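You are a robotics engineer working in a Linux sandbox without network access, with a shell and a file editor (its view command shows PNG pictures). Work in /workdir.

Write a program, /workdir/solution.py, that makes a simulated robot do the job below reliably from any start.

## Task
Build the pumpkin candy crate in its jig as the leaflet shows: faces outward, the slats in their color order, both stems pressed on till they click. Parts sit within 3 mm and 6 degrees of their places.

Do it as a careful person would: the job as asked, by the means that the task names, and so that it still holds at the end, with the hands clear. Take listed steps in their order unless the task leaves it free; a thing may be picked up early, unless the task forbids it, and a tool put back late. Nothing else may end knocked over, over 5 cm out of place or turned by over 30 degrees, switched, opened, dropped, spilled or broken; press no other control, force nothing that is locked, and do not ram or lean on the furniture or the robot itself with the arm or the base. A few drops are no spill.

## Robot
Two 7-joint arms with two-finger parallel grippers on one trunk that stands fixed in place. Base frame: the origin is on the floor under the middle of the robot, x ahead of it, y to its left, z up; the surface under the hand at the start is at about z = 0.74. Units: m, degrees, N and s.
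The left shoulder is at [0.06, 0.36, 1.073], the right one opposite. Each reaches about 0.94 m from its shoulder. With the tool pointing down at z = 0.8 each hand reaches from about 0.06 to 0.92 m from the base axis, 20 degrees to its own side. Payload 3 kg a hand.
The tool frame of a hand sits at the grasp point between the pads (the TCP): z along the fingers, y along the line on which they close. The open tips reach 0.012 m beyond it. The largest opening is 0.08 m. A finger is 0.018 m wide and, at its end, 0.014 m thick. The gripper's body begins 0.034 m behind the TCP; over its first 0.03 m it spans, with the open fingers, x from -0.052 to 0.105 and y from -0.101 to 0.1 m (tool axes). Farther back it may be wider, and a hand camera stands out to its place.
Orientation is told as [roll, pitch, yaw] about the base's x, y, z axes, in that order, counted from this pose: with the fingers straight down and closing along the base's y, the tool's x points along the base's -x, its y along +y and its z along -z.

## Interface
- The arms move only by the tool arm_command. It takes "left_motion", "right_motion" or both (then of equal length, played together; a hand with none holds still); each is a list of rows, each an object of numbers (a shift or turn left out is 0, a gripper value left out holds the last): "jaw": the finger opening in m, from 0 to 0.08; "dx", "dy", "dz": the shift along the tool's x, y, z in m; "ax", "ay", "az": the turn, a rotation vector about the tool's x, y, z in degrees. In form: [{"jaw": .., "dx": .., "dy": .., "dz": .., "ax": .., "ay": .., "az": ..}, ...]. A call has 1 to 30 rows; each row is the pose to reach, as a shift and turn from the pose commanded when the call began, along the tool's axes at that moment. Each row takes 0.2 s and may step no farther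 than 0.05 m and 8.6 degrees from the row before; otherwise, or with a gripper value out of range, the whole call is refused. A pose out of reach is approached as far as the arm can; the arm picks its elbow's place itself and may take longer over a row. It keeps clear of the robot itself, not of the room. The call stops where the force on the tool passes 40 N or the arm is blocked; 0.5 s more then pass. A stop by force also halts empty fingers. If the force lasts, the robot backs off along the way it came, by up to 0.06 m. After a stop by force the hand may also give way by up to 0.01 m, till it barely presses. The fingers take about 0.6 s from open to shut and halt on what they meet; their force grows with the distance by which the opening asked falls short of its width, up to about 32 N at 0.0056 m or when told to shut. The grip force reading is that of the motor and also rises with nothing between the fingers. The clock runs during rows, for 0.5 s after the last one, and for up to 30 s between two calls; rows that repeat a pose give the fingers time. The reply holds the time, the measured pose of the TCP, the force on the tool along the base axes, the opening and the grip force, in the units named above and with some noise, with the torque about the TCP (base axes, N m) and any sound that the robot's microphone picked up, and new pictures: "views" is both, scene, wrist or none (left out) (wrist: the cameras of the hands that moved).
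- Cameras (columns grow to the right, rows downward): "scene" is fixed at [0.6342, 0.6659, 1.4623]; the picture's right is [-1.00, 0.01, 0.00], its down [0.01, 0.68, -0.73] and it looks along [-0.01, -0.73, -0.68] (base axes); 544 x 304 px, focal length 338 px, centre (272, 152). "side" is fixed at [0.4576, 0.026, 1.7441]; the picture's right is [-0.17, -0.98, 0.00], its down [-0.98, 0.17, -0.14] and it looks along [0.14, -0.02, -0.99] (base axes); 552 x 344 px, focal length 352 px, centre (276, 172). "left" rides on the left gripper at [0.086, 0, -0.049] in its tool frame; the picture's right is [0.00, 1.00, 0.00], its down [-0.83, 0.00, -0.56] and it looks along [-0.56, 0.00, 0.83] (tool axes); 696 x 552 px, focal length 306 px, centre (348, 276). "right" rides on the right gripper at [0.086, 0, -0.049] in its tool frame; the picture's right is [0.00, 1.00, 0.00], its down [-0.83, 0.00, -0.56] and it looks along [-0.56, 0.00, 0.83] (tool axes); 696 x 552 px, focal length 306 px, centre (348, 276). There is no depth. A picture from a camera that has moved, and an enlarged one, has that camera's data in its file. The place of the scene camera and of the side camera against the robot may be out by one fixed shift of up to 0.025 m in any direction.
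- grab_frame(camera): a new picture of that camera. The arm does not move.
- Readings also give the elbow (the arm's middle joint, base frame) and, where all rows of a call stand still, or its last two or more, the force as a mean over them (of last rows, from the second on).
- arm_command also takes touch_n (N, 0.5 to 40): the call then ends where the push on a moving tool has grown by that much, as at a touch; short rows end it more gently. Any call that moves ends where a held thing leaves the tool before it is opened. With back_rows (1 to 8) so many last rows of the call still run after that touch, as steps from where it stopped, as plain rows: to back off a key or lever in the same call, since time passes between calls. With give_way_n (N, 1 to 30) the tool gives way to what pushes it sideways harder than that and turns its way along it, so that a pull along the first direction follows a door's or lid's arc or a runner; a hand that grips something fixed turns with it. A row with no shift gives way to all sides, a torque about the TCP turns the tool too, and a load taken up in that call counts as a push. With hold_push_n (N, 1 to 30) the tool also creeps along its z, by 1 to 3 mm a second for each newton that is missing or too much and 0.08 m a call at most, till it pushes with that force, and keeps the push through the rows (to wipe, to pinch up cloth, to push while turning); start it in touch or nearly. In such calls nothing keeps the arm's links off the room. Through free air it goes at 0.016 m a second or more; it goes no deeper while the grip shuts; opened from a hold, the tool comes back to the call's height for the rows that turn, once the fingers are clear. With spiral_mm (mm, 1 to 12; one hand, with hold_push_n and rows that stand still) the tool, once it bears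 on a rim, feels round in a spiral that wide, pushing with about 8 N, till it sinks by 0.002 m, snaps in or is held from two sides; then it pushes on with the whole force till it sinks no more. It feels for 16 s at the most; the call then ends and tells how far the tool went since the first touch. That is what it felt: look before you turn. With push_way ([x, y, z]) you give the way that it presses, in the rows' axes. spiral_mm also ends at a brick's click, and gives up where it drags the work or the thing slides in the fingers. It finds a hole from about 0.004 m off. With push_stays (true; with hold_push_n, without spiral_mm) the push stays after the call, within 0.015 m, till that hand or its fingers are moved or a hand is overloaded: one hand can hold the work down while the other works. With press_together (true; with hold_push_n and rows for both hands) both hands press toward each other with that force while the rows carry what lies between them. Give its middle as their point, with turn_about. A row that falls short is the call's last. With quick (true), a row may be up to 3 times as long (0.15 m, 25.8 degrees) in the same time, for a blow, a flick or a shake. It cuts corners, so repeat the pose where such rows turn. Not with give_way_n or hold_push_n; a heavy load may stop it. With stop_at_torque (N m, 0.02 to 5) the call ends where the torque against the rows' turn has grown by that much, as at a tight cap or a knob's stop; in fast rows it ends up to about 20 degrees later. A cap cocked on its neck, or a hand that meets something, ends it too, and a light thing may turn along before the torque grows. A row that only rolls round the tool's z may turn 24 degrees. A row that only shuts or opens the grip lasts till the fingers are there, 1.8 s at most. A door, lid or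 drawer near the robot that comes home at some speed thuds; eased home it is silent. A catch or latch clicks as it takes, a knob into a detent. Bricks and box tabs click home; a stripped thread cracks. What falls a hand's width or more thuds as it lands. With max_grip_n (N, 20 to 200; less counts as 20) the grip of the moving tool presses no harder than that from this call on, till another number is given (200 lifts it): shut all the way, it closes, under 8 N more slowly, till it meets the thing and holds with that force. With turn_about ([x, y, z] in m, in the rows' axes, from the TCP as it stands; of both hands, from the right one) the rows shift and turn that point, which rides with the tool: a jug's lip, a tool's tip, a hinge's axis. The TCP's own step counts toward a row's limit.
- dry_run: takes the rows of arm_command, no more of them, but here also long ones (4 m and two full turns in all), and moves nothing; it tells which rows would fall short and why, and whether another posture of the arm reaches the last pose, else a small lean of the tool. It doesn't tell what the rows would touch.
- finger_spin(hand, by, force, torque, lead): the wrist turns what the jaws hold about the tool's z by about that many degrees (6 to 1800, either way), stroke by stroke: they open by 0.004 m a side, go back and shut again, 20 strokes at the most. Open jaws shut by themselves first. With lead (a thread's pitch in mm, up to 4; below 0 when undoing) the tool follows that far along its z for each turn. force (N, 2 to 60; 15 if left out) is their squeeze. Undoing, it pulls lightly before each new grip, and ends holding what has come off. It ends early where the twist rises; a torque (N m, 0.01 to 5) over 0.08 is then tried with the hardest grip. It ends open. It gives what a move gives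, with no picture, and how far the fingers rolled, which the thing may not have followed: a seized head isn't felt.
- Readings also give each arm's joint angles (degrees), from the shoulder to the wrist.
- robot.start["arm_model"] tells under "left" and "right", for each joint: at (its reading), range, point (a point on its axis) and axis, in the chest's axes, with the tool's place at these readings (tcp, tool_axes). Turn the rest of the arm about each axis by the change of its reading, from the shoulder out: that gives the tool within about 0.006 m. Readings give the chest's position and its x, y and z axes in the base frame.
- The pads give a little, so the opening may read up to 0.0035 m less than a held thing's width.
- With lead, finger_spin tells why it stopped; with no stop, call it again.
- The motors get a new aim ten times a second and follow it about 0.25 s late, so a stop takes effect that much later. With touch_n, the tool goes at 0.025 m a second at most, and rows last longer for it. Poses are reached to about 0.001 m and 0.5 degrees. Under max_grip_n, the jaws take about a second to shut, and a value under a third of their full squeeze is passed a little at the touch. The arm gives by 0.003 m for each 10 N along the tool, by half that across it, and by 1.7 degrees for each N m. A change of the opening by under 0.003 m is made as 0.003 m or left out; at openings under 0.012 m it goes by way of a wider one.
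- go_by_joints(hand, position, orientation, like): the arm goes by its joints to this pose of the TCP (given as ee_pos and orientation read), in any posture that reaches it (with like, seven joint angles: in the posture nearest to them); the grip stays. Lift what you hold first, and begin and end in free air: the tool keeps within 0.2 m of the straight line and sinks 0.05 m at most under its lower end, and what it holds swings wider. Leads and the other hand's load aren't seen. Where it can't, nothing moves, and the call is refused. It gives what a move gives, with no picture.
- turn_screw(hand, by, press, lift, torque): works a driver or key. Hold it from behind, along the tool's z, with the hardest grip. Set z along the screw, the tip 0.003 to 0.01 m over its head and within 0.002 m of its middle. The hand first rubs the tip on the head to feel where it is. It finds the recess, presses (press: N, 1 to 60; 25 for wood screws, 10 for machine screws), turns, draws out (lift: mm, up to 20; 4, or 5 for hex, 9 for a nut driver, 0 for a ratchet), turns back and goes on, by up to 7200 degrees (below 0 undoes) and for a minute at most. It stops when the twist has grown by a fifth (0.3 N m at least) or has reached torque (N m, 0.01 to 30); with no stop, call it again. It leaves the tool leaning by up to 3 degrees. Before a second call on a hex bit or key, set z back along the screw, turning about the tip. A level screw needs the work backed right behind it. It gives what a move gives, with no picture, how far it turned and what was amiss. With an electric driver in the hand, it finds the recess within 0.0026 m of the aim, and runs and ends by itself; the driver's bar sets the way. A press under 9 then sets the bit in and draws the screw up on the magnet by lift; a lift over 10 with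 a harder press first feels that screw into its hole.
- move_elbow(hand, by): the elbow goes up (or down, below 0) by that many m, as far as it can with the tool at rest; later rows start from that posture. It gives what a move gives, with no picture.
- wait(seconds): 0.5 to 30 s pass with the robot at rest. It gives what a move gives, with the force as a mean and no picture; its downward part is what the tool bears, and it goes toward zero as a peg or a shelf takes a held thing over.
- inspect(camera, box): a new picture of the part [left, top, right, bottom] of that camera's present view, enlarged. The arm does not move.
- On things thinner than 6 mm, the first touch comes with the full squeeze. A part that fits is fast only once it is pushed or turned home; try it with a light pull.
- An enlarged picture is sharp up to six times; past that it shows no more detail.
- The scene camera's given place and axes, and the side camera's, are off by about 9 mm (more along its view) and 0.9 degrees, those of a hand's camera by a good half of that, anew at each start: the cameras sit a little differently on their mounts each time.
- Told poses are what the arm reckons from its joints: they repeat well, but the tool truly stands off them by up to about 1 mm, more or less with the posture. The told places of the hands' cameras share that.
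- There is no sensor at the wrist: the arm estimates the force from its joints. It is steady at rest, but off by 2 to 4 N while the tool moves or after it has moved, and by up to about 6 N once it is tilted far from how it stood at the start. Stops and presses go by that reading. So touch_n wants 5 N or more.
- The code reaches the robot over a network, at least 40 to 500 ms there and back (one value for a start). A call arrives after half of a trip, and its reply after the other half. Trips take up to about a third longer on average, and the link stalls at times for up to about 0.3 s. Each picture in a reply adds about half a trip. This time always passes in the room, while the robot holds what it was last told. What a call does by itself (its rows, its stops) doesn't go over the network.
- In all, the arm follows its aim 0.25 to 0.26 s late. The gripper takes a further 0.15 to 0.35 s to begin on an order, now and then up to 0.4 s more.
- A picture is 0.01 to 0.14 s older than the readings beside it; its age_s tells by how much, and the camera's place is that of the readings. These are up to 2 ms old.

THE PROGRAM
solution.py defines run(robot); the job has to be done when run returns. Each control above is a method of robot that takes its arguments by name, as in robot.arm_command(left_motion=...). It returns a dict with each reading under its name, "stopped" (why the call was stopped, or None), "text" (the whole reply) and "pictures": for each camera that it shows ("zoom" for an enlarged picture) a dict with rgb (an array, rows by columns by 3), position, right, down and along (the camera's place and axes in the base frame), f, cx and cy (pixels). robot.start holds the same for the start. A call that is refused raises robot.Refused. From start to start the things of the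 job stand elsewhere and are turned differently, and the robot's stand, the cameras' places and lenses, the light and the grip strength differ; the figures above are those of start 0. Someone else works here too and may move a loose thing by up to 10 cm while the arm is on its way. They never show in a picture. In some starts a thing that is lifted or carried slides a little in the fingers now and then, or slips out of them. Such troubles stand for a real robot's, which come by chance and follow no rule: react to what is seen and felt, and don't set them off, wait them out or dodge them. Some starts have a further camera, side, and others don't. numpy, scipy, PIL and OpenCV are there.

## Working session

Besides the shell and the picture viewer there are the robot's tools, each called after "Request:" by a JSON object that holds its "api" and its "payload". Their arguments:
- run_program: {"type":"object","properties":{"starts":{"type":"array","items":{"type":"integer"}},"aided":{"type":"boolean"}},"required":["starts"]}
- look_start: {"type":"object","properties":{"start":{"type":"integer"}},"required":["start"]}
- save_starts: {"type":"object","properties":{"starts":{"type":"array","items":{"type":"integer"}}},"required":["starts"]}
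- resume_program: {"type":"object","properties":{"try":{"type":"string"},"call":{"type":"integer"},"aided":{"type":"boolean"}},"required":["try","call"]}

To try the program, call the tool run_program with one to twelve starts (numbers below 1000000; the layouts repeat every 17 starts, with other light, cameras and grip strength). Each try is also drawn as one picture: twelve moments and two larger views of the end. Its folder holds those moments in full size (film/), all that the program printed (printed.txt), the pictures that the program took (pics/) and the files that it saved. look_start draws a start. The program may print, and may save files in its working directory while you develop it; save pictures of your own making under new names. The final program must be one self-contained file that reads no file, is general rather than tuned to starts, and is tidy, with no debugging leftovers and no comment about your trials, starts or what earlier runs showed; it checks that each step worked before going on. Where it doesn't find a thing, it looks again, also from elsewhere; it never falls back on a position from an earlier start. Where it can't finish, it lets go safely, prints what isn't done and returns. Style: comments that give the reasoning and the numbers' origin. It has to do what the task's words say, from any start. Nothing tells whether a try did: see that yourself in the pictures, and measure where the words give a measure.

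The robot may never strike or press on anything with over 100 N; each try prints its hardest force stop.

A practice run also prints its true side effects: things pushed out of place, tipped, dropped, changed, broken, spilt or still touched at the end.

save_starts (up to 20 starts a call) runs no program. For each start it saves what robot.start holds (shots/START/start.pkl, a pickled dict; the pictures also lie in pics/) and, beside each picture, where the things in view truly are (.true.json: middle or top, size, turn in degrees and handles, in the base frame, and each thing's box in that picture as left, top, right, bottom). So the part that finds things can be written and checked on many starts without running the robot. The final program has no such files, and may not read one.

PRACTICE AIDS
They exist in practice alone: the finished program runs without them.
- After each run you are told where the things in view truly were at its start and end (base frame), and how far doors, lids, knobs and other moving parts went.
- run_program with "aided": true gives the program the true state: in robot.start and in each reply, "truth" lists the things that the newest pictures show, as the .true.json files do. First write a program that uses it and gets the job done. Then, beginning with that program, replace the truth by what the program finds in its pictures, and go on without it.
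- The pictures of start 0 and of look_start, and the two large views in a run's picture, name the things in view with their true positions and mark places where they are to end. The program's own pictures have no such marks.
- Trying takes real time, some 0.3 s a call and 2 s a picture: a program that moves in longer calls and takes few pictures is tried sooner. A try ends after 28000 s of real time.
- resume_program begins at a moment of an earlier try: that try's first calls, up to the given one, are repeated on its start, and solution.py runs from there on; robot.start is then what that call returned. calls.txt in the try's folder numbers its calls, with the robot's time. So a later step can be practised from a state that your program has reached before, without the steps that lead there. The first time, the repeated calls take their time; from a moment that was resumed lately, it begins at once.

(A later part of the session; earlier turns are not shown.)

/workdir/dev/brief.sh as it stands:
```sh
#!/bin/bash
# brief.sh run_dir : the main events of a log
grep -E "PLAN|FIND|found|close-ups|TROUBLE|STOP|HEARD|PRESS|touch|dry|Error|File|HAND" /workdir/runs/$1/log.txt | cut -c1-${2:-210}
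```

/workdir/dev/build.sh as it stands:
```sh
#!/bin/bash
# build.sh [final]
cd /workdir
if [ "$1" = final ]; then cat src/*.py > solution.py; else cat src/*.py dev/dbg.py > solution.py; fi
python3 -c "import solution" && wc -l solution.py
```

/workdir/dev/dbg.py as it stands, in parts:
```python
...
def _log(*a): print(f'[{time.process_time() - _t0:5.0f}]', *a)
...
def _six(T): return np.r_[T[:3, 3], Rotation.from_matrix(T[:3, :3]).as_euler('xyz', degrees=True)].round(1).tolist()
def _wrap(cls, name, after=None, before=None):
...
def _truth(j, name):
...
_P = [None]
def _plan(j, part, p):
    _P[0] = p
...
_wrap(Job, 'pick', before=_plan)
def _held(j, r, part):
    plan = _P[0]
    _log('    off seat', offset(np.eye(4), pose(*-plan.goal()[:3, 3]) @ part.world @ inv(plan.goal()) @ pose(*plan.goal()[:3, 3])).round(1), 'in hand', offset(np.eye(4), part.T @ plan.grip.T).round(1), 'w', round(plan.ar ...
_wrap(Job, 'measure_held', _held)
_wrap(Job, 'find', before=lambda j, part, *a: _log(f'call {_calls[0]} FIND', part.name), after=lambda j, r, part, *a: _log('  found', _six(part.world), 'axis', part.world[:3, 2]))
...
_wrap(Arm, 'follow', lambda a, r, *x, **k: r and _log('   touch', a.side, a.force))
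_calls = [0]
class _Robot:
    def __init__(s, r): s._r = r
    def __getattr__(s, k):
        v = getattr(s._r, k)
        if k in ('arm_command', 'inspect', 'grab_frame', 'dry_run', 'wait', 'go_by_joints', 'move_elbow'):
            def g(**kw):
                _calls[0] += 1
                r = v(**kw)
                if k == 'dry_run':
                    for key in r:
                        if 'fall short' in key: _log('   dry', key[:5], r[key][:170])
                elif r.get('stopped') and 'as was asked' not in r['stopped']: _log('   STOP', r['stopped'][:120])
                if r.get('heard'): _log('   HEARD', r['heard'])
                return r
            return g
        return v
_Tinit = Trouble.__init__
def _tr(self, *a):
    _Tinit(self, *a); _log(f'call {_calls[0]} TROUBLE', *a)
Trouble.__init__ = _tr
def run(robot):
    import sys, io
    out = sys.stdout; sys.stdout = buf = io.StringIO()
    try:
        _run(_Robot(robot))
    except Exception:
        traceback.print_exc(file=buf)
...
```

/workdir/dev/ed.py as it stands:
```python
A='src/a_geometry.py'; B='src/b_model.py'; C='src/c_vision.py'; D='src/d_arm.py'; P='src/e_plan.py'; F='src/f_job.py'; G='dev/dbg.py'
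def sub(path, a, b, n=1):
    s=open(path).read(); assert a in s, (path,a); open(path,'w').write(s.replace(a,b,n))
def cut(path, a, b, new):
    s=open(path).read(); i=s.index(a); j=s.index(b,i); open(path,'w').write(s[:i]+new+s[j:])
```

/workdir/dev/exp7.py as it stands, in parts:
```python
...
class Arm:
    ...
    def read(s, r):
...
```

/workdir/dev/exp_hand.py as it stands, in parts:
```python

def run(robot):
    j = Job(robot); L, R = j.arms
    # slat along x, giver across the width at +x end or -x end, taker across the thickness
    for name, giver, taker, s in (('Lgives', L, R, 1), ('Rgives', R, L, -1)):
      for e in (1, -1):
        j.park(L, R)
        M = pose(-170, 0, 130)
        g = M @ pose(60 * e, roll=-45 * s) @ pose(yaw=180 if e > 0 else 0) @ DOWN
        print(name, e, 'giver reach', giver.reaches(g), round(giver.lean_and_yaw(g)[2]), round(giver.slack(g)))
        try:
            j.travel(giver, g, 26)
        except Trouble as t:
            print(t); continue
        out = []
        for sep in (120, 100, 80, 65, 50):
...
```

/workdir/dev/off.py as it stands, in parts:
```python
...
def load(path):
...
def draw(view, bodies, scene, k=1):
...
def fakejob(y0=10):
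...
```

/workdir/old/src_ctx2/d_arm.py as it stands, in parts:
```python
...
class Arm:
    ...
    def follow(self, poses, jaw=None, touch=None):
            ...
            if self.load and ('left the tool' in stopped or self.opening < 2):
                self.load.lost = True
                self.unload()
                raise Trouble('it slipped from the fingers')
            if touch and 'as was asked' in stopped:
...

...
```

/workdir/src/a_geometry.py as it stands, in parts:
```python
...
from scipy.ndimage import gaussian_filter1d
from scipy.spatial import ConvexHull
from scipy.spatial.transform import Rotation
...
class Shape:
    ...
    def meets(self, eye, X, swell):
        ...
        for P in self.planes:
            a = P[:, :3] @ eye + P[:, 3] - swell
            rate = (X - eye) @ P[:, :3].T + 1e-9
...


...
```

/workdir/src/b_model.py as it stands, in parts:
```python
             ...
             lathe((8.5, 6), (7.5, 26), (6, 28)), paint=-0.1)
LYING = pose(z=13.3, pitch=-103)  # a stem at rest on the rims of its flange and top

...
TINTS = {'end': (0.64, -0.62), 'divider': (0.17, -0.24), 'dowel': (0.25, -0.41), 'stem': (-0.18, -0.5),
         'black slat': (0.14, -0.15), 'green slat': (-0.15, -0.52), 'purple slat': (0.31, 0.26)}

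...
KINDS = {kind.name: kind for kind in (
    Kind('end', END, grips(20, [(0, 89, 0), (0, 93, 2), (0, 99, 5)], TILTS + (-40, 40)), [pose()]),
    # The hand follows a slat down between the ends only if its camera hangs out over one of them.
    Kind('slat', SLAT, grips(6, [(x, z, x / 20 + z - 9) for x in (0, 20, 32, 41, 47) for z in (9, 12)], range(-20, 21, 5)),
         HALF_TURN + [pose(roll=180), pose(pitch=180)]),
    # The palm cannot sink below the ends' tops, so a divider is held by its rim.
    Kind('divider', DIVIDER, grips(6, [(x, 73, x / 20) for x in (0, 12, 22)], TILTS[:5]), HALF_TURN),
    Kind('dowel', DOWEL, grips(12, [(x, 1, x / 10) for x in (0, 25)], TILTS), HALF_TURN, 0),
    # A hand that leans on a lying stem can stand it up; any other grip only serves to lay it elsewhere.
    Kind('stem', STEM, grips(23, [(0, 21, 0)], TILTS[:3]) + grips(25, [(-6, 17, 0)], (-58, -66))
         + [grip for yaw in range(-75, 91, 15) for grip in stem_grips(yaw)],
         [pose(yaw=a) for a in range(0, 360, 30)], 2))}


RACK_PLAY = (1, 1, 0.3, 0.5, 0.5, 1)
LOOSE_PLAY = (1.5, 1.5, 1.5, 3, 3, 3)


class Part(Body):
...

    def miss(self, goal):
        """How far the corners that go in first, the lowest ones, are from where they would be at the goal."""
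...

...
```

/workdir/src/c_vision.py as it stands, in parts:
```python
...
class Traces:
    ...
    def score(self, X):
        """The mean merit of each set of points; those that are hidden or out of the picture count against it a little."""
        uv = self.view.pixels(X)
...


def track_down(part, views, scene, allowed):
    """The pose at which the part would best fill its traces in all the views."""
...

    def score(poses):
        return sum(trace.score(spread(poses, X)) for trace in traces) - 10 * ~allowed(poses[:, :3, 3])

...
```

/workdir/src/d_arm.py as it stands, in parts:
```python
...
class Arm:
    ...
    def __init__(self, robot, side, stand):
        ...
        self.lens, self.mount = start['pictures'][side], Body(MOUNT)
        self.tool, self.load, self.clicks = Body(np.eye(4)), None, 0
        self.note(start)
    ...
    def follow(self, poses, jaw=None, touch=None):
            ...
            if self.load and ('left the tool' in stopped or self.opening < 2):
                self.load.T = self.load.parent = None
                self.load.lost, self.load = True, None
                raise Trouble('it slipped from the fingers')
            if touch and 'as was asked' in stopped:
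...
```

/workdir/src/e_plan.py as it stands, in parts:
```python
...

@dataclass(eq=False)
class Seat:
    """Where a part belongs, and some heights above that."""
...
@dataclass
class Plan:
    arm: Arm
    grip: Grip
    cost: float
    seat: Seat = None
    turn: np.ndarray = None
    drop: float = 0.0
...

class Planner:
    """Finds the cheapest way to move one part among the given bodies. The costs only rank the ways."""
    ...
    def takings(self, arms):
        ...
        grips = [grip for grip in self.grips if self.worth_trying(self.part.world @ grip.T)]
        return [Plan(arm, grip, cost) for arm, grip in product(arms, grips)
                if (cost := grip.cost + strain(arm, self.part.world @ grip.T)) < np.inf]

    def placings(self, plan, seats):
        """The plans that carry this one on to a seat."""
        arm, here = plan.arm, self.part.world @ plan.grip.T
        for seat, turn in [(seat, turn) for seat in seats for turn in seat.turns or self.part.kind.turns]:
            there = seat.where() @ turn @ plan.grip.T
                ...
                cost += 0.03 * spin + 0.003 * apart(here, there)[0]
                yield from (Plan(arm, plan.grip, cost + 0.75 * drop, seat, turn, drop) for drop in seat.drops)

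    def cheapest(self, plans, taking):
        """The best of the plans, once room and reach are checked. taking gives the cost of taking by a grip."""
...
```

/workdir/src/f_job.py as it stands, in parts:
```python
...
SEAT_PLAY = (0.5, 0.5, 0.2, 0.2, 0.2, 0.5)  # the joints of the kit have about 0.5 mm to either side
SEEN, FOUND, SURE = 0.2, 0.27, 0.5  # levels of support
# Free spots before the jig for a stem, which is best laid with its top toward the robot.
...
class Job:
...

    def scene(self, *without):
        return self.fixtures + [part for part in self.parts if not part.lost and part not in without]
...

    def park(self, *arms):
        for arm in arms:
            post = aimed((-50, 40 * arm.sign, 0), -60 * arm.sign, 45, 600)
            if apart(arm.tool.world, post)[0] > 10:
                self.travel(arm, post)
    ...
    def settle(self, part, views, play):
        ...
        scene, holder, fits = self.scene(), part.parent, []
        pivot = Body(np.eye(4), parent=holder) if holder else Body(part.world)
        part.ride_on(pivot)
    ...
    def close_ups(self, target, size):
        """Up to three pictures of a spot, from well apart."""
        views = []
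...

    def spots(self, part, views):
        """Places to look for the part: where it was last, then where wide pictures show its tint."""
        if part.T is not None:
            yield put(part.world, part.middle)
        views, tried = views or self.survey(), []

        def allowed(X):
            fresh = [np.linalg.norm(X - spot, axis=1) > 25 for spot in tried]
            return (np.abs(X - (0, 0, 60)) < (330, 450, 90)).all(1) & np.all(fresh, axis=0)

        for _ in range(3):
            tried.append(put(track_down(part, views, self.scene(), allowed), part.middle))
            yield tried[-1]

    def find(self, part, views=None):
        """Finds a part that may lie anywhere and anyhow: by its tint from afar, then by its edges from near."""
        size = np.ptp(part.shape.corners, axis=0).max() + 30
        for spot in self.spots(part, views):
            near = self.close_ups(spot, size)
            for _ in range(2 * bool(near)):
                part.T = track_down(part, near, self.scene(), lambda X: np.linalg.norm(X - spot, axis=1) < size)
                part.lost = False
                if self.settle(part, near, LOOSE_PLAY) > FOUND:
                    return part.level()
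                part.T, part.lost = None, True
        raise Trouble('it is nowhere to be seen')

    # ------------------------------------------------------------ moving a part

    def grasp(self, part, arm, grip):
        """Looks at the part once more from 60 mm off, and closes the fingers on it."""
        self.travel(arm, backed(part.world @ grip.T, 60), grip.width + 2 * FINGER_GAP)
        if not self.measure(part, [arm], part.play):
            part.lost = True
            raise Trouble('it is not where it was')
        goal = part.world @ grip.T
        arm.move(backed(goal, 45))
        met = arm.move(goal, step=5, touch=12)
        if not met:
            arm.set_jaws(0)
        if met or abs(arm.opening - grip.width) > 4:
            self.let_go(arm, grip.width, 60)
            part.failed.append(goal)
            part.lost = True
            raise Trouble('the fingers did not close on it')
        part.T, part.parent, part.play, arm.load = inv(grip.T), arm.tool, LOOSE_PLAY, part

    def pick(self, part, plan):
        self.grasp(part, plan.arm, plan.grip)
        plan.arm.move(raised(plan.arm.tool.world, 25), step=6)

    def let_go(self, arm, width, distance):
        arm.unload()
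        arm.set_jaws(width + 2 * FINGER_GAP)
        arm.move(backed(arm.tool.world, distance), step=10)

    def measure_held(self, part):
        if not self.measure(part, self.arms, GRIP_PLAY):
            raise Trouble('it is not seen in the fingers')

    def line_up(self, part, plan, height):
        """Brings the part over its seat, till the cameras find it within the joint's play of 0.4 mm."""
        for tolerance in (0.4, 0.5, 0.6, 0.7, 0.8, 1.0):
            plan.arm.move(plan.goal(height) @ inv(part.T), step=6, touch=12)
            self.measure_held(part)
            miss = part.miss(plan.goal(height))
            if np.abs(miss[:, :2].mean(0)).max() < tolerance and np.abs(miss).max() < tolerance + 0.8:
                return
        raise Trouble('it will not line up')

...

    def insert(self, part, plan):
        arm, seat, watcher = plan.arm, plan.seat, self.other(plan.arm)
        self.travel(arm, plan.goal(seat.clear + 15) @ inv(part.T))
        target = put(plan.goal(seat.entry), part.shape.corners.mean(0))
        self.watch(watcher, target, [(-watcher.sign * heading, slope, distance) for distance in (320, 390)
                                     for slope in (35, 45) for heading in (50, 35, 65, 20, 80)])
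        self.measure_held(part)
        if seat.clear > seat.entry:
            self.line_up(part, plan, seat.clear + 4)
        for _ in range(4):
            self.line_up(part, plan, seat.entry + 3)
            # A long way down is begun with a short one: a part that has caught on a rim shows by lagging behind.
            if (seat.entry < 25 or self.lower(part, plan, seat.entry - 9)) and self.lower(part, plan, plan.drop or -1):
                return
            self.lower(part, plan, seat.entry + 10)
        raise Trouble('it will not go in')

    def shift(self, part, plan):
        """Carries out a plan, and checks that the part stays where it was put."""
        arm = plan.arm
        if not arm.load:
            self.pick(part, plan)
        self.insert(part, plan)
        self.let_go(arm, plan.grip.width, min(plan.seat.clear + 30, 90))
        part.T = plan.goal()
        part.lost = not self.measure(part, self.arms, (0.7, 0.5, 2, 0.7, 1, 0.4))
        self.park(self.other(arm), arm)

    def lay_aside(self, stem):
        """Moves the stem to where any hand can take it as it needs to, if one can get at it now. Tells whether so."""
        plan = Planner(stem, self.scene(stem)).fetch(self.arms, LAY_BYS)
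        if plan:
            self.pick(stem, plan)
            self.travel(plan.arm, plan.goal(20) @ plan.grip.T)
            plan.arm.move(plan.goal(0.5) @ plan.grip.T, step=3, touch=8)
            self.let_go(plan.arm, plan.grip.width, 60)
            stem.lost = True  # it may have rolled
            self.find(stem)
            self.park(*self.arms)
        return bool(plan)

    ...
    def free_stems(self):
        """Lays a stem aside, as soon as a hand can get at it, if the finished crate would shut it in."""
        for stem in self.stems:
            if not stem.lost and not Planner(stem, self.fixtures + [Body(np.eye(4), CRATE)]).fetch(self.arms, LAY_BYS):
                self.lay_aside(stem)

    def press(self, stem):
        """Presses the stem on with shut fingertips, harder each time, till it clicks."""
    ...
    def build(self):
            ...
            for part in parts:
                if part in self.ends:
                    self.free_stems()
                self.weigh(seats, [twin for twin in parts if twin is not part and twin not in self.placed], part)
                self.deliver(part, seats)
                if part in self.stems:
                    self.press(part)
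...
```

View /workdir/start0/pics/000_scene.png

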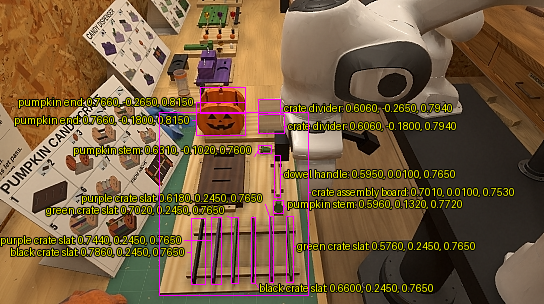

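```bash
cd /workdir && cp -r src old/src_ctx3 && cat > /tmp/e.py <<'EOF'
exec(open('dev/ed.py').read())
sub(B,"LYING = pose(z=13.3, pitch=-103)","LYING = pose(z=13.3, pitch=103, yaw=180)")
sub(B,'''@dataclass
class Kind:''','''def rim_grips(shape, width):
    """Grips on a fallen plate's two faces, at whichever part of its rim stands out."""
    frames = [pose(z=(shape.low + shape.high)[2] / 2, pitch=angle) for angle in range(45, 316, 45)]
    return [grip for frame in frames for X in [put(inv(frame), shape.corners)] for x, _, z in [X[X[:, 2] > X[:, 2].max() - 1].mean(0)]
            for grip in grips(width, [(x, z - 12, 10), (x, z, 14)], (0, -20, 20), frame)]


def tenon_grips(width, heights):
    """Grips for a plate that lies flat. Only its tenon is narrow enough for the jaws."""
    return [grip for roll, z in product((90, -90), heights)
            for grip in grips(width, [(0, z, 10 + z / 2)], TILTS[:5], pose(z=-11.5, roll=roll) @ pose(yaw=90))]


@dataclass
class Kind:''')
cut(B,"    Kind('end', END,","    Kind('dowel'",'''    Kind('end', END, grips(20, [(0, 89, 0), (0, 93, 2), (0, 99, 5)], TILTS + (-40, 40))
         + rim_grips(END, 20) + tenon_grips(60, (3, 6)), [pose()]),
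    # The hand follows a slat down between the ends only if its camera hangs out over one of them.
    # One that lies flat is taken by its edges, off its middle, which leaves room for the other hand.
    Kind('slat', SLAT, grips(6, [(x, z, x / 20 + z - 9) for x in (0, 20, 32, 41, 47) for z in (9, 12)], range(-20, 21, 5))
         + grips(6, [(68, 9, 8), (68, 15, 12)], range(-45, 46, 15))
         + grips(26, [(x, z, 8 + abs(x - 50) / 10 + z / 2) for x in (0, 25, 50, 72) for z in (5, 10, 13)], range(-45, 46, 15), pose(roll=90)),
         HALF_TURN + [pose(roll=180), pose(pitch=180)]),
    # The palm cannot sink below the ends' tops, so a divider is held by its rim.
    Kind('divider', DIVIDER, grips(6, [(x, 73, x / 20) for x in (0, 12, 22)], TILTS[:5])
         + rim_grips(DIVIDER, 6) + tenon_grips(50, (5, 10, 13)), HALF_TURN),
''')
sub(B,"grips(12, [(x, 1, x / 10) for x in (0, 25)], TILTS)","grips(12, [(x, z, x / 10 + z - 1) for x in (0, 25, 50, 68) for z in (1, 7.5)], TILTS)")

sub(C,'''        return sum(trace.score(spread(poses, X)) for trace in traces) - 10 * ~allowed(poses[:, :3, 3])''',
'''        return sum(trace.score(spread(poses, X)) for trace in traces) - 1e3 * ~allowed(poses[:, :3, 3])''')
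cut(C,'        """The mean merit of each set','def track_down','''        """The merit within each set of points; those that are hidden or out of the picture count against it a little.

        It grows with the set's area, or a thin part could stand edge-on anywhere within its trace.
        """
        uv, distance = self.view.pixels(X), np.linalg.norm(X - self.view.eye, axis=-1)
        shown = self.view.within(uv) & (distance < sample(self.depth, (uv - 1) / 3) + 4)
        spots = (uv - uv.mean(1, keepdims=True)) * distance.mean(1)[:, None, None] / self.view.f
        area = np.abs(np.linalg.det(spots.transpose(0, 2, 1) @ spots / X.shape[1])).clip(0, 1e7) ** 0.25
        return np.where(shown, sample(self.merit, (uv - 1) / 3), -0.05).mean(-1) * area


''')

sub(D,"self.tool, self.load, self.clicks = Body(np.eye(4)), None, 0","self.tool, self.load, self.grip, self.clicks = Body(np.eye(4)), None, None, 0")
sub(D,'''                self.load.T = self.load.parent = None
                self.load.lost, self.load = True, None
''','''                self.load.lost = True
                self.unload()
''')

sub(P,'''    def placings(self, plan, seats):
        """The plans that carry this one on to a seat."""
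        arm, here = plan.arm, self.part.world @ plan.grip.T
''','''    def placings(self, plan, seats):
        """The plans that carry this one on to a seat."""
        arm, here = plan.arm, plan.start @ plan.grip.T
''')
sub(P,'''                yield from (Plan(arm, plan.grip, cost + 0.75 * drop, seat, turn, drop) for drop in seat.drops)''',
'''                yield from (replace(plan, cost=cost + 0.75 * drop, seat=seat, turn=turn, drop=drop) for drop in seat.drops)''')
sub(P,'''class Plan:
    arm: Arm
    grip: Grip
''','''class Plan:
    """A hand that takes a part at its starting pose, and may bring it to a seat."""
    arm: Arm
    grip: Grip
    start: np.ndarray
''')
sub(P,"return [Plan(arm, grip, cost) for","return [Plan(arm, grip, self.part.world, cost) for")
s=open(P).read(); i=s.index("    def cheapest(")
open(P,'w').write(s[:i]+'''    def cheapest(self, plans, seats, room):
        """The best of the plans, carried on to one of the seats if any are given, once room and reach are checked.

        room gives the cost of taking the part by a plan.
        """
        best, limit, known = None, np.inf, {}
        ways = [(way, plan) for plan in plans for way in (self.placings(plan, seats) if seats else [plan])]
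        for way, plan in sorted(ways, key=lambda pair: pair[0].cost):
            if way.cost >= limit:
                break
            if id(plan) not in known:
                known[id(plan)] = room(plan)
            here = way.start @ way.grip.T
            cost, poses = way.cost + known[id(plan)], [] if way.arm.load else [backed(here, 60), here, raised(here, 40)]
            if cost < limit and seats:
                cost += self.crowding(way.grip, way.goal(way.drop))
                poses += [way.goal(height) @ way.grip.T for height in (way.seat.clear + 15, way.drop)]
            if cost < limit and way.arm.reaches(*poses):
                best, limit = replace(way, cost=cost), cost
        return best

    def fetch(self, arms, seats=None):
        """The plan to take the part from where it lies."""
        return self.cheapest(self.takings(arms), seats, lambda plan: self.crowding(plan.grip, plan.start))

    def place(self, arm, seats):
        """The plan for the hand that holds the part, as it really sits in the fingers."""
        held = replace(arm.grip, T=inv(self.part.T))
        return self.cheapest([Plan(arm, held, self.part.world, 0)], seats, lambda plan: 0)

    def relay(self, giver, taker, seats=None):
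        """The plan for the other hand to take the part over in the air."""
        held, plans = inv(self.part.T), []
        for grip, swing in product(self.grips, (0, -35, 35)):
            T = meeting(giver, held, grip.T, swing)
            if (cost := grip.cost + abs(swing) / 10 + strain(giver, T @ held) + strain(taker, T @ grip.T)) < np.inf:
                plans.append(Plan(taker, grip, T, cost))

        def room(plan):
            given, taken = plan.start @ held, plan.start @ plan.grip.T
            widths = [grip.width + 2 * FINGER_GAP for grip in (giver.grip, plan.grip)]
            gap = 20
            for tools in [(given @ pose(z=-d), taken) for d in (0, 25, 50)] + [(given, backed(taken, d)) for d in (20, 40, 60)]:
                gap = clearance(*[hand(Body(T), width) for T, width in zip(tools, widths)], gap)
                if gap < 5:
                    return np.inf
            return (20 - gap) / 3 + self.crowding(plan.grip, plan.start)

        return self.cheapest(plans, seats, room)


''')
sub(P,'''class Planner:''','''def meeting(giver, held, taken, swing):
    """The pose for a part between two hands with these grips: before the robot, each hand leaning to its own side."""
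    a, b = held[:3, 2], taken[:3, 2]
    down = a + b + 1e-6
    across = put(taken, (0, 0, -200)) - put(held, (0, 0, -200))  # from wrist to wrist
    ahead = np.cross(down, across) * -giver.sign + 1e-6
    axes = np.array([ahead, np.cross(ahead, down), -down])
    T = np.eye(4)
    T[:3, :3] = axes / np.linalg.norm(axes, axis=1, keepdims=True)
    return pose(*put(giver.stand.T, (-170, 0, 150)), yaw=swing) @ T @ pose(*-(held + taken)[:3, 3] / 2)


class Planner:''')
EOF
python3 /tmp/e.py && python3 - <<'EOF'
exec(open('/workdir/dev/off.py').read())
j=fakejob(10)
held=pose(50,roll=90)@pose(z=10)@DOWN; taken=pose(-32,0,9)@DOWN
for g in j.arms:
    T=meeting(g,held,taken,0); print(np.linalg.det(T[:3,:3]), (T@held)[:3,2:].T,(T@taken)[:3,2:].T)
print({k:len(v.grips)*len(v.turns) for k,v in KINDS.items()})
EOF
```

```text
0.9999999999999999 [[  -0.19   -0.68   -0.71]
 [-208.72    7.41  150.35]] [[   0.19    0.68   -0.71]
 [-133.28  -27.41  149.65]]
1.0 [[   0.19    0.68   -0.71]
 [-133.28  -27.41  150.35]] [[  -0.19   -0.68   -0.71]
 [-208.72    7.41  149.65]]
{'end': 178, 'slat': 1504, 'divider': 348, 'dowel': 224, 'stem': 4728}
```

```bash
cd /workdir && cat > /tmp/e.py <<'EOF'
exec(open('dev/ed.py').read())
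sub(F,"SEEN, FOUND, SURE = 0.2, 0.27, 0.5","SEEN, FOUND, SURE = 0.2, 0.3, 0.5")
sub(F,'''    def scene(self, *without):''','''    def holder(self, part):
        return next((arm for arm in self.arms if arm.load is part), None)

    def scene(self, *without):''')
cut(F,"    def spots(self","    # ------------------------------------------------------------ moving a part",'''    def spots(self, part, views):
        """Places to look for the part: below where it was last, then where wide pictures show its tint."""
        if part.T is not None:
            yield put(part.world, part.middle) * (1, 1, 0)
        views, tried = views or self.survey(), []

        def allowed(X):
            fresh = [np.linalg.norm(X - spot, axis=1) > 25 for spot in tried]
            return (np.abs(X - (0, 0, 60)) < (330, 450, 90)).all(1) & np.all(fresh, axis=0)

        for _ in range(3):
            tried.append(put(track_down(part, views, self.scene(), allowed), part.middle))
            yield tried[-1]

    def find(self, part, views=None):
        """Finds a part that may lie anywhere and anyhow: by its tint from afar, then by its edges from near."""
        size = np.ptp(part.shape.corners, axis=0).max() + 30
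        for spot in self.spots(part, views):
            near, fits = self.close_ups(spot, size), [(FOUND, None)]
            while near and len(fits) < 4 and fits[-1][0] < SURE:
                part.T = track_down(part, near, self.scene(), lambda X: np.linalg.norm(X - spot, axis=1) < size)
                part.lost = False
                fits.append((self.settle(part, near, LOOSE_PLAY), part.T))
                part.lost = True
            part.T = max(fits, key=lambda fit: fit[0])[1]
            if part.T is not None:
                part.lost, part.play = False, LOOSE_PLAY
                if part in self.ends:
                    self.find_face(part, near)
                return part.level()
        raise Trouble('it is nowhere to be seen')

''')
cut(F,"    def grasp(self","    def measure_held",'''    def grasp(self, part, arm, grip):
        """Looks at the part once more from 60 mm off, and closes the fingers on it."""
        giver = self.holder(part)
        self.travel(arm, backed(part.world @ grip.T, 60), grip.width + 2 * FINGER_GAP)
        if giver:
            self.measure_held(part)
        elif not self.measure(part, [arm], part.play):
            part.lost = True
            raise Trouble('it is not where it was')
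        goal = part.world @ grip.T
        arm.move(backed(goal, 45))
        if arm.move(goal, step=5, touch=12):  # the tips may just have met what a thin part lies on
            arm.move(backed(arm.tool.world, 1.5))
        there = apart(arm.tool.world, goal)[0] < 4
        if there:
            arm.set_jaws(0)
        if not there or abs(arm.opening - grip.width) > 4:
            self.let_go(arm, grip, 60)
            part.failed.append(goal)
            part.lost = not giver
            raise Trouble('the fingers did not close on it')
        if giver:
            giver.unload()
        part.T, part.parent, arm.load, arm.grip = inv(grip.T), arm.tool, part, grip

    def pick(self, part, plan):
        self.grasp(part, plan.arm, plan.grip)
        plan.arm.move(raised(plan.arm.tool.world, 25), step=6)

    def let_go(self, arm, grip, distance):
        arm.unload()
        arm.set_jaws(grip.width + 2 * FINGER_GAP)
        arm.move(backed(arm.tool.world, distance), step=10)

    def hand_over(self, part, plan):
        giver = self.other(plan.arm)
        self.park(plan.arm)
        self.travel(giver, plan.start @ inv(part.T))
        self.grasp(part, plan.arm, plan.grip)
        giver.set_jaws(giver.grip.width + 2 * FINGER_GAP)
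        giver.move(giver.tool.world @ pose(z=-70), step=10)
        self.park(giver)

    def lay(self, arm, T):
        """Lays the held part down at T. It may roll or tip from there, so it has to be found again."""
        part = arm.load
        self.travel(arm, raised(T, 20) @ inv(part.T))
        arm.move(raised(T, 0.5) @ inv(part.T), step=3, touch=8)
        self.let_go(arm, arm.grip, 60)
        part.lost = True

    def set_down(self, arm):
        """Lays the held part, as it hangs, on the freest patch of the board."""
        part = arm.load
        X = put(part.world, part.shape.corners)
        spots = [pose(*np.subtract((x, y, BOARD_Z), (*X.mean(0)[:2], X[:, 2].min()))) @ part.world
                 for x, y in product((-160, -110, -60), range(-280, 281, 40))]
        others = [body for body in self.scene(part) if body.shape not in (BOARD, TABLE)]
        self.lay(arm, max(spots, key=lambda T: clearance([Body(T, part.shape)], others) - strain(arm, T @ inv(part.T))))

''')
cut(F,"    def insert(self","    def press(self",'''    def insert(self, part, plan):
        arm, seat, watcher = plan.arm, plan.seat, self.other(plan.arm)
        self.travel(arm, plan.goal(seat.clear + 15) @ inv(part.T))
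        target = put(plan.goal(seat.entry), part.shape.corners.mean(0))
        self.watch(watcher, target, [(-watcher.sign * heading, slope, distance) for distance in (320, 390)
                                     for slope in (35, 45) for heading in (50, 35, 65, 20, 80)])
        self.measure_held(part)
        if (apart(part.T, inv(plan.grip.T)) > (3, 4)).any() and Planner(part, self.scene(part)).crowding(
                replace(plan.grip, T=inv(part.T)), plan.goal(plan.drop)) == np.inf:
            raise Trouble('it has slid too far in the fingers')
        if seat.clear > seat.entry:
            self.line_up(part, plan, seat.clear + 4)
        for _ in range(4):
            self.line_up(part, plan, seat.entry + 3)
            # A long way down is begun with a short one: a part that has caught on a rim shows by lagging behind.
            if (seat.entry < 25 or self.lower(part, plan, seat.entry - 9)) and self.lower(part, plan, plan.drop or -1):
                self.let_go(arm, plan.grip, min(seat.clear + 30, 90))
                part.T = plan.goal()
                part.lost = not self.measure(part, self.arms, (0.7, 0.5, 2, 0.7, 1, 0.4))
                return
            self.lower(part, plan, seat.entry + 10)
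        raise Trouble('it will not go in')

    def carry_on(self, part, arm, seats):
        """Takes a held part one stage on: into a seat, or else to where it can be gripped anew."""
        planner, other = Planner(part, self.scene(part)), self.other(arm)
        if plan := seats and planner.place(arm, seats):
            self.insert(part, plan)
        elif plan := part in self.stems and planner.place(arm, LAY_BYS):
            self.lay(arm, plan.goal())
        elif plan := part not in self.stems and (planner.relay(arm, other, seats) or planner.relay(arm, other)):
            self.hand_over(part, plan)
        else:
            self.set_down(arm)

    def take_for_seat(self, part, seats):
        """Picks the part up, unless it sits in a seat. Then that one is struck off, and this tells so."""
        for seat, turn in product(seats, part.kind.turns):
            if part.sits(seat.where() @ turn):
                self.placed.append(part)
                seats.remove(seat)
                return True
        planner = Planner(part, self.scene(part))
        plan = planner.fetch(self.arms, seats) or part in self.stems and planner.fetch(self.arms, LAY_BYS) or planner.fetch(self.arms)
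        if not plan:
            part.lost = True
            raise Trouble('no hand can get at it')
        self.pick(part, plan)

    def take_aside(self, stem, _):
        """Picks the stem up if the finished crate would shut it in and a hand can get at it now. Tells if not."""
        safe = Planner(stem, self.fixtures + [Body(np.eye(4), CRATE)]).fetch(self.arms, LAY_BYS)
        if plan := not safe and Planner(stem, self.scene(stem)).fetch(self.arms, LAY_BYS):
            self.pick(stem, plan)
        return not plan

    def deliver(self, part, seats, take):
        """Goes on from whatever state the part is in, held, lost or lying, till there is no more need to take it."""
        troubles = 0
        for _ in range(20):
            try:
                if arm := self.holder(part):
                    self.carry_on(part, arm, seats)
                    continue
                if part.lost:
                    self.find(part)
                self.park(*self.arms)
                if take(part, seats):
                    return
            except Trouble as trouble:
                print(f'Trouble with the {part.name}: {trouble}.')
                troubles += 1
                if troubles == 6:
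                    break
        raise Trouble(f'the {part.name} could not be put in place')

''')
sub(F,'''                if part in self.ends:
                    self.free_stems()
''','''                for stem in self.stems:
                    if part in self.ends and not stem.lost:
                        self.deliver(stem, [], self.take_aside)
''')
sub(F,"                self.deliver(part, seats)\n","                self.deliver(part, seats, self.take_for_seat)\n")
sub(F,'''    def park(self, *arms):
        for arm in arms:
''','''    def park(self, *arms):
        """Takes the hands out of each other's way, the higher one first."""
        for arm in sorted(arms, key=lambda arm: -arm.tool.world[2, 3]):
''')
s=open(F).read(); i=s.index("def run(robot)")
open(F,'w').write(s[:i]+'''def run(robot):
    job = Job(robot)
    try:
        job.build()
    except (Trouble, robot.Refused) as trouble:
        print('Not finished:', trouble)
    for arm in job.arms:
        try:
            if arm.load:
                job.set_down(arm)
            job.park(arm)
        except (Trouble, robot.Refused) as trouble:
            print(f'The {arm.side} hand could not withdraw:', trouble)
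''')
# debug
cut(G,"def _plan(j, part, p):","def _held(",'''def _plan(j, part, p, tag='PLAN'):
    _P[0] = p
    g = p.goal(p.drop) @ p.grip.T if p.seat else p.start @ p.grip.T
    _log(f'call {_calls[0]}', tag, part.name, p.arm.side, 'cost', round(p.cost - (p.seat.cost if p.seat else 0), 1), 'drop', p.drop, 'w', round(p.grip.width), 'grip', _six(p.grip.T @ DOWN), 'from', _six(p.start @ p.grip.T @ DOWN), 'to', _six(g @ DOWN) if p.seat else None, 'slack', round(p.arm.slack(p.start @ p.grip.T)), round(p.arm.slack(g)))
_wrap(Job, 'pick', before=_plan)
_wrap(Job, 'hand_over', before=lambda j, part, p: _plan(j, part, p, 'HANDOVER'))
_wrap(Job, 'insert', before=lambda j, part, p: _plan(j, part, p, 'insert'))
_wrap(Job, 'lay', before=lambda j, arm, T: _log(f'call {_calls[0]} LAY', _six(T)))
''')
sub(G,"    plan = _P[0]\n","    plan = _P[0]\n    if not plan.seat: return\n")
sub(G,"_calls = [0]\n",'''_calls = [0]
# drop bench: in aided tries only, the jaws open once somewhere on a part's first carry
BENCH = {}
_follow, _brng, _dropped = Arm.follow, [None], set()
def _bench_follow(a, poses, jaw=None, touch=None):
    p = a.load
    if p and 'truth' in a.robot.start and id(p) not in _dropped and len(poses) > 8 and not touch:
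        _dropped.add(id(p))
        if _brng[0] is None: _brng[0] = np.random.default_rng(int(1e4 * sum(np.abs(a.robot.start['left_ee_pos']))) + BENCH.get('seed', 0))
        if _brng[0].random() < BENCH.get(p.kind.name, 0):
            k = max(2, int(len(poses) * _brng[0].random() ** 1.3))
            if k > 3: _follow(a, poses[:k - 3])
            m = a.rows(a.tool.world, (poses[max(0, k - 3):k + 5] + poses[-1:] * 5)[:8])
            for r in m[a.side + '_motion'][1:]: r['jaw'] = min(.08, a.grip.width / 1000 + .03)
            a.note(a.robot.arm_command(**m)); a.note(a.robot.wait(seconds=1))
            _log(f'call {_calls[0]} BENCH DROP', p.name, 'at', _six(p.world), k, len(poses))
            p.lost = True; a.unload(); a.set_jaws(0)
            raise Trouble('it slipped from the fingers')
    return _follow(a, poses, jaw, touch)
Arm.follow = _bench_follow
def _found(j, r, part, *a):
    if 'truth' in j.robot.start:
        c = put(part.world, (part.shape.low + part.shape.high) / 2)
        t = _truth(j, part.name.split()[0])
        _log('  found centre', c.round(), 'truth', sorted(t, key=lambda t: np.linalg.norm(t[0] - c))[:1])
_wrap(Job, 'find', _found)
''')
sub('dev/brief.sh','HAND"','HAND|LAY|BENCH"')
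EOF
python3 /tmp/e.py && dev/build.sh && cat > /tmp/t10.py <<'EOF'
exec(open('dev/off.py').read())
j=fakejob()
for p,kind in (('013_start0/v056','purple slat'),('012_start0/v004','stem'),('012_start4/v004','stem'),('012_start4/v006','stem')):
    views,b,scene=load(f'runs/{p}.pkl')
    sc=[x for x in scene if x is not b]
    for r in range(3):
        st=Part(kind.split()[-1],b.T); st.call(kind); spot=put(b.T,st.middle); t=time.time()
        st.T=track_down(st,views,sc,lambda X:np.linalg.norm(X-spot,axis=1)<np.ptp(st.shape.corners,axis=0).max()+30)
        a=(put(st.T,st.middle).round(1),st.T[:3,2].copy())
        j.scene=lambda *w:sc+[st]; j.landmarks=lambda:[x for x in sc if x.shape in (FLOOR,BOARD,RACK,END,SLAT,DOWEL,DIVIDER)]
        s=j.settle(st,views,LOOSE_PLAY)
        print(p,*a,'->',put(st.T,st.middle).round(1),st.T[:3,2],round(s,2),round(time.time()-t,1))
EOF
python3 /tmp/t10.py
```

```text
1428 solution.py
013_start0/v056 [-144.3  225.6   -4.9] [ 0.95  0.02 -0.3 ] -> [-144.9  226.    -2.9] [ 0.99  0.04 -0.16] 0.45 4.6
013_start0/v056 [-145.8  226.3    1.2] [ 0.96  0.01 -0.29] -> [-144.8  226.    -3. ] [ 0.99  0.04 -0.16] 0.45 4.4
013_start0/v056 [-144.2  225.2   -5.2] [ 0.94  0.02 -0.35] -> [-144.8  225.8   -3.1] [ 0.99  0.04 -0.16] 0.46 4.2
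012_start0/v004 [-155.1  122.     4.6] [ 0.01 -0.01  1.  ] -> [-155.2  122.2    5.9] [ 0. -0.  1.] 0.43 3.7
012_start0/v004 [-155.5  121.7    4.4] [-0.03  0.01  1.  ] -> [-155.2  121.7    5.9] [ 0. -0.  1.] 0.43 3.5
012_start0/v004 [-155.2  122.3    4. ] [-0.01  0.03  1.  ] -> [-155.4  121.9    5.9] [ 0. -0.  1.] 0.43 3.7
012_start4/v004 [   8.4 -140.5  -10.5] [ 0.59  0.74 -0.32] -> [   7.9 -139.2   -9.1] [ 0.58  0.78 -0.23] 0.44 3.1
012_start4/v004 [   8.2 -141.1  -11.6] [ 0.6   0.75 -0.28] -> [   7.9 -139.3   -9.5] [ 0.58  0.78 -0.23] 0.44 3.6
012_start4/v004 [   9.  -140.8  -11.7] [ 0.6   0.76 -0.25] -> [   8.4 -139.7   -9.5] [ 0.58  0.78 -0.23] 0.44 3.7
012_start4/v006 [-188.5  123.   -10.1] [-0.46  0.84 -0.28] -> [-189.7  123.7   -9. ] [-0.49  0.84 -0.22] 0.43 3.5
012_start4/v006 [-188.5  123.1  -10.8] [-0.5   0.83 -0.25] -> [-189.5  123.6   -9.5] [-0.49  0.84 -0.22] 0.44 3.7
012_start4/v006 [-188.1  123.1  -11.1] [-0.47  0.85 -0.24] -> [-189.6  123.7   -9. ] [-0.5   0.84 -0.22] 0.44 3.7
```

```bash
cd /workdir && cat > /tmp/t11.py <<'EOF'
exec(open('dev/off.py').read())
j=fakejob()
views,b,scene=load(f'runs/013_start0/v056.pkl')
sc=[x for x in scene if x is not b]
st=Part('slat',b.T); st.call('purple slat'); spot=put(b.T,st.middle)
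j.scene=lambda *w:sc+[st]; j.landmarks=lambda:[x for x in sc if x.shape in (FLOOR,BOARD,RACK,END,SLAT,DOWEL,DIVIDER)]
st.T=track_down(st,views,sc,lambda X:np.linalg.norm(X-spot,axis=1)<190)
s=j.settle(st,views,LOOSE_PLAY); print(s,st.T)
print(j.settle(st,views,LOOSE_PLAY),st.T)
save(np.hstack([draw(v,[st],sc+[st]) for v in views]))
EOF
python3 /tmp/t11.py
```

```text
0.4535249435943048 [[   0.04   -0.16    0.99 -144.41]
 [  -1.     -0.01    0.04  225.45]
 [   0.     -0.99   -0.16   -3.3 ]
 [   0.      0.      0.      1.  ]]
0.45403260600417483 [[   0.04   -0.16    0.99 -144.35]
 [  -1.     -0.01    0.04  225.34]
 [   0.     -0.99   -0.16   -3.48]
 [   0.      0.      0.      1.  ]]
```

View /tmp/a.png

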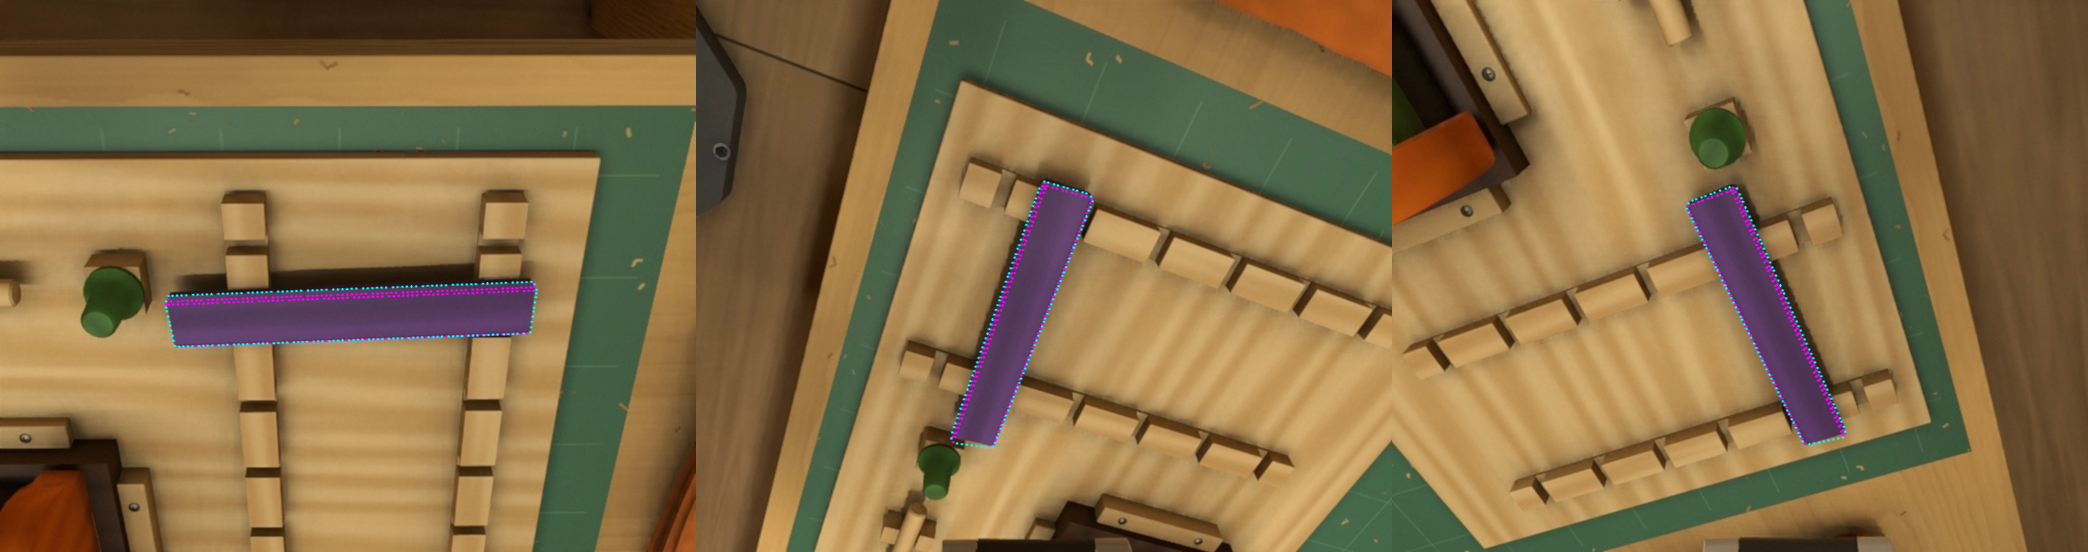

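```bash
cd /workdir && cat >> /tmp/t11.py <<'EOF'
T0=st.T
for r in (-15,-9,-4,0,4,9,14,18):
    st.T=T0@pose(roll=r)
    fit(list(product(views,[st])),{st:(1.5,1.5,1.5,0,3,3)},sc+[st],(2,0,0))
    print(r,round(support(views,st,sc+[st]),3),[round(support([v],st,sc+[st]),2) for v in views],st.T[:3,3],st.T[2,:3])
st.T=T0@pose(roll=9); fit(list(product(views,[st])),{st:(1.5,1.5,1.5,0,3,3)},sc+[st],(2,0,0))
save(np.hstack([draw(views[0],[st],sc+[st],3)[780:1100,450:900],draw(views[1],[st],sc+[st],3)[1080:1400,700:1100],draw(views[2],[st],sc+[st],3)[1080:1400,1100:1450]]))
print([v.eye for v in views])
EOF
python3 /tmp/t11.py | tail -9
```

```text
-15 0.287 [np.float64(0.33), np.float64(0.28), np.float64(0.25)] [-144.79  225.26   -6.6 ] [ 0.   -0.91 -0.41]
-9 0.295 [np.float64(0.34), np.float64(0.28), np.float64(0.25)] [-144.61  225.47   -5.33] [ 0.   -0.95 -0.31]
-4 0.369 [np.float64(0.34), np.float64(0.38), np.float64(0.4)] [-144.5   225.54   -2.35] [ 0.   -0.97 -0.23]
0 0.454 [np.float64(0.48), np.float64(0.43), np.float64(0.45)] [-144.35  225.37   -3.49] [ 0.   -0.99 -0.16]
4 0.423 [np.float64(0.38), np.float64(0.44), np.float64(0.46)] [-144.08  225.14   -4.69] [ 0.   -1.   -0.09]
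9 0.452 [np.float64(0.43), np.float64(0.44), np.float64(0.49)] [-144.25  225.18   -5.46] [-0. -1. -0.]
14 0.449 [np.float64(0.39), np.float64(0.47), np.float64(0.51)] [-144.18  225.2    -5.59] [-0.   -1.    0.09]
18 0.445 [np.float64(0.4), np.float64(0.45), np.float64(0.5)] [-143.97  225.39   -6.68] [-0.   -0.99  0.16]
[array([-312.53,  219.8 ,  290.43]), array([-206.88,  381.65,  290.3 ]), array([-200.01,   64.48,  290.49])]
```

View /tmp/a.png

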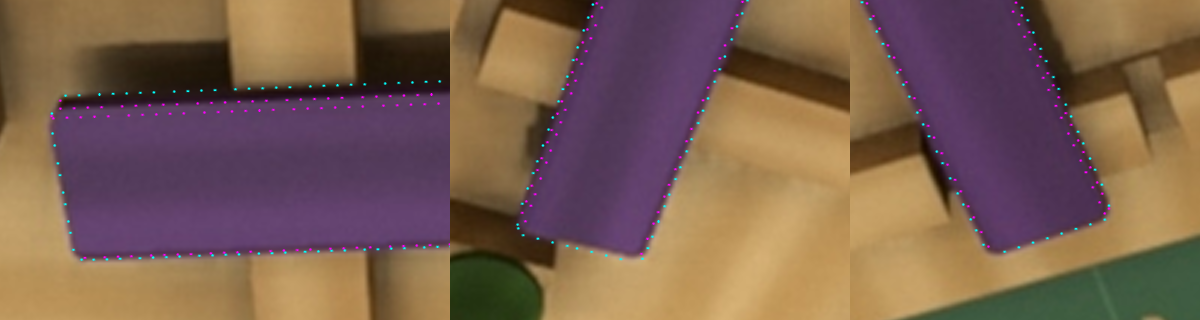

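```bash
cd /workdir && cat > /tmp/e.py <<'EOF'
exec(open('dev/ed.py').read())
sub(A,"from scipy.spatial import ConvexHull","from scipy.optimize import linprog\nfrom scipy.spatial import ConvexHull")
sub(A,"a = P[:, :3] @ eye + P[:, 3] - swell","a = eye @ P[:, :3].T + P[:, 3] - swell")
sub(B,"LOOSE_PLAY = (1.5, 1.5, 1.5, 3, 3, 3)","LOOSE_PLAY = (1.5, 1.5, 1.5, 3, 3, 3)\nREST_PLAY = (1.5, 1.5, 0.2, 0.3, 0.3, 3)")
sub(B,'''    def miss(self, goal):''','''    def rest(self, bodies):
        """Lets the model sink, and tip by up to 8 degrees, till its middle is as low as the bodies under it allow."""
        X, middle = put(self.T, self.shape.points[::2]), put(self.T, self.middle)
        over = X + (0, 0, 5)
        room = np.min([body.meets(over, over - (0, 0, 1)) for body in bodies], axis=0).clip(0, 200) - 5
        lift = np.c_[np.ones(len(X)), np.radians(np.cross(X - middle, (0, 0, 1))[:, :2])]
        free = room > -4.9  # the others lie against a wall
        z, *tip = linprog((1, 0, 0), -lift[free], room[free], bounds=[(-8, 20), (-8, 8), (-8, 8)]).x
        self.T = nudge([*middle + (0, 0, z), *tip, 0]) @ pose(*-middle) @ self.T

    def miss(self, goal):''')
sub(F,"pivot = Body(np.eye(4), parent=holder) if holder else Body(part.world)","pivot = Body(np.eye(4), parent=holder) if holder else Body(pose(*put(part.world, part.middle)))")
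sub(F,"(0.7, 0.5, 2, 0.7, 1, 0.4)","(0.6, 0.6, 2, 0.8, 0.8, 0.4)")
cut(F,'        """Up to three pictures of a spot','    def spots(','''        """Up to four pictures of a spot, from well apart."""
        views = []
        for arm in sorted(self.arms, key=lambda arm: -arm.sign * target[1]):
            self.park(self.other(arm))
            for heading, slope in ((-70, 55), (0, 40), (0, 85), (70, 55), (-130, 60)):
                stations = [(heading * arm.sign + turn, slope + steeper, distance + size) for steeper in (0, 15, -15)
                            for distance in (150, 230) for turn in (0, -20, 20) if slope + steeper < 90]
                if len(views) < 4 and self.watch(arm, target, stations, self.scene()):
                    views.append(self.frame(arm, target + box(size, size, 0)))
            if len(views) > 2:
                break
        return views

''')
cut(F,"            part.T = max(fits, key=lambda fit: fit[0])[1]\n            if part.T","        raise Trouble('it is nowhere",'''            best, part.T = max(fits, key=lambda fit: fit[0])
            if part.T is not None:
                part.lost, part.play, seen = False, REST_PLAY, part.T
                # Shadows can bend the fit of a thin part, so its height and slope are taken from what it rests on.
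                for _ in range(3):
                    part.rest(self.scene(part))
                if self.settle(part, near, REST_PLAY) < best - 0.06:
                    part.T, part.play = seen, LOOSE_PLAY
                if part in self.ends:
                    self.find_face(part, near)
                return part.level()
''')
EOF
python3 /tmp/e.py && dev/build.sh && cat > /tmp/t10.py <<'EOF'
exec(open('dev/off.py').read())
j=fakejob()
for p,kind in (('013_start0/v056','purple slat'),('012_start0/v004','stem'),('012_start4/v004','stem'),('012_start4/v006','stem')):
    views,b,scene=load(f'runs/{p}.pkl')
    sc=[x for x in scene if x is not b]
    for r in range(1):
        st=Part(kind.split()[-1],b.T); st.call(kind); spot=put(b.T,st.middle); t=time.time()
        st.T=track_down(st,views,sc,lambda X:np.linalg.norm(X-spot,axis=1)<np.ptp(st.shape.corners,axis=0).max()+30)
        j.scene=lambda *w:sc+[st]; j.landmarks=lambda:[x for x in sc if x.shape in (FLOOR,BOARD,RACK,END,SLAT,DOWEL,DIVIDER)]
        s=j.settle(st,views,LOOSE_PLAY)
        print(p,put(st.T,st.middle).round(1),st.T[:3,2],round(s,2),round(time.time()-t,1))
        for _ in range(3): st.rest(sc); print('    ',put(st.T,st.middle).round(1),st.T[:3,2])
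        s=j.settle(st,views,REST_PLAY); print('    ',put(st.T,st.middle).round(1),st.T[:3,2],round(s,2))
print({k:Part(k,None).middle for k in KINDS})
EOF
python3 /tmp/t10.py
```

```text
1445 solution.py
013_start0/v056 [-144.9  226.1   -2.8] [ 0.99  0.04 -0.16] 0.45 4.7
     [-144.9  226.1   -3.3] [ 1.    0.04 -0.02]
     [-144.9  226.1   -3.6] [1.   0.04 0.  ]
     [-144.9  226.1   -3.6] [ 1.    0.04 -0.  ]
     [-144.8  225.7   -4.3] [1.   0.04 0.  ] 0.46
012_start0/v004 [-155.2  121.7    5.9] [ 0. -0.  1.] 0.43 4.3
     [-155.2  121.7   10.2] [-0.  0.  1.]
     [-155.2  121.7   14.7] [-0. -0.  1.]
     [-155.2  121.7   14.7] [-0. -0.  1.]
     [-157.9  121.9   14.6] [0. 0. 1.] 0.13
012_start4/v004 [   7.9 -139.2   -9.1] [ 0.58  0.78 -0.23] 0.44 3.5
     [   7.9 -139.2   -9.3] [ 0.6   0.77 -0.23]
     [   7.9 -139.2   -9.3] [ 0.61  0.75 -0.23]
     [   7.9 -139.2   -9.4] [ 0.62  0.75 -0.24]
     [   7.9 -139.2   -9.2] [ 0.58  0.78 -0.23] 0.44
012_start4/v006 [-189.5  123.8   -8.9] [-0.49  0.84 -0.22] 0.44 3.8
     [-189.5  123.8   -9.2] [-0.5   0.84 -0.23]
     [-189.5  123.8   -9.2] [-0.5   0.84 -0.23]
     [-189.5  123.8   -9.2] [-0.5   0.84 -0.23]
     [-189.5  123.8   -8.9] [-0.49  0.84 -0.22] 0.44
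{'end': array([ 0.64, -0.9 , 44.84]), 'slat': array([-0.6 , -0.36, -0.49]), 'divider': array([ 1.14,  0.07, 27.42]), 'dowel': array([-0.57,  0.05,  0.07]), 'stem': array([ 0.31, -0.16, 11.67])}
```

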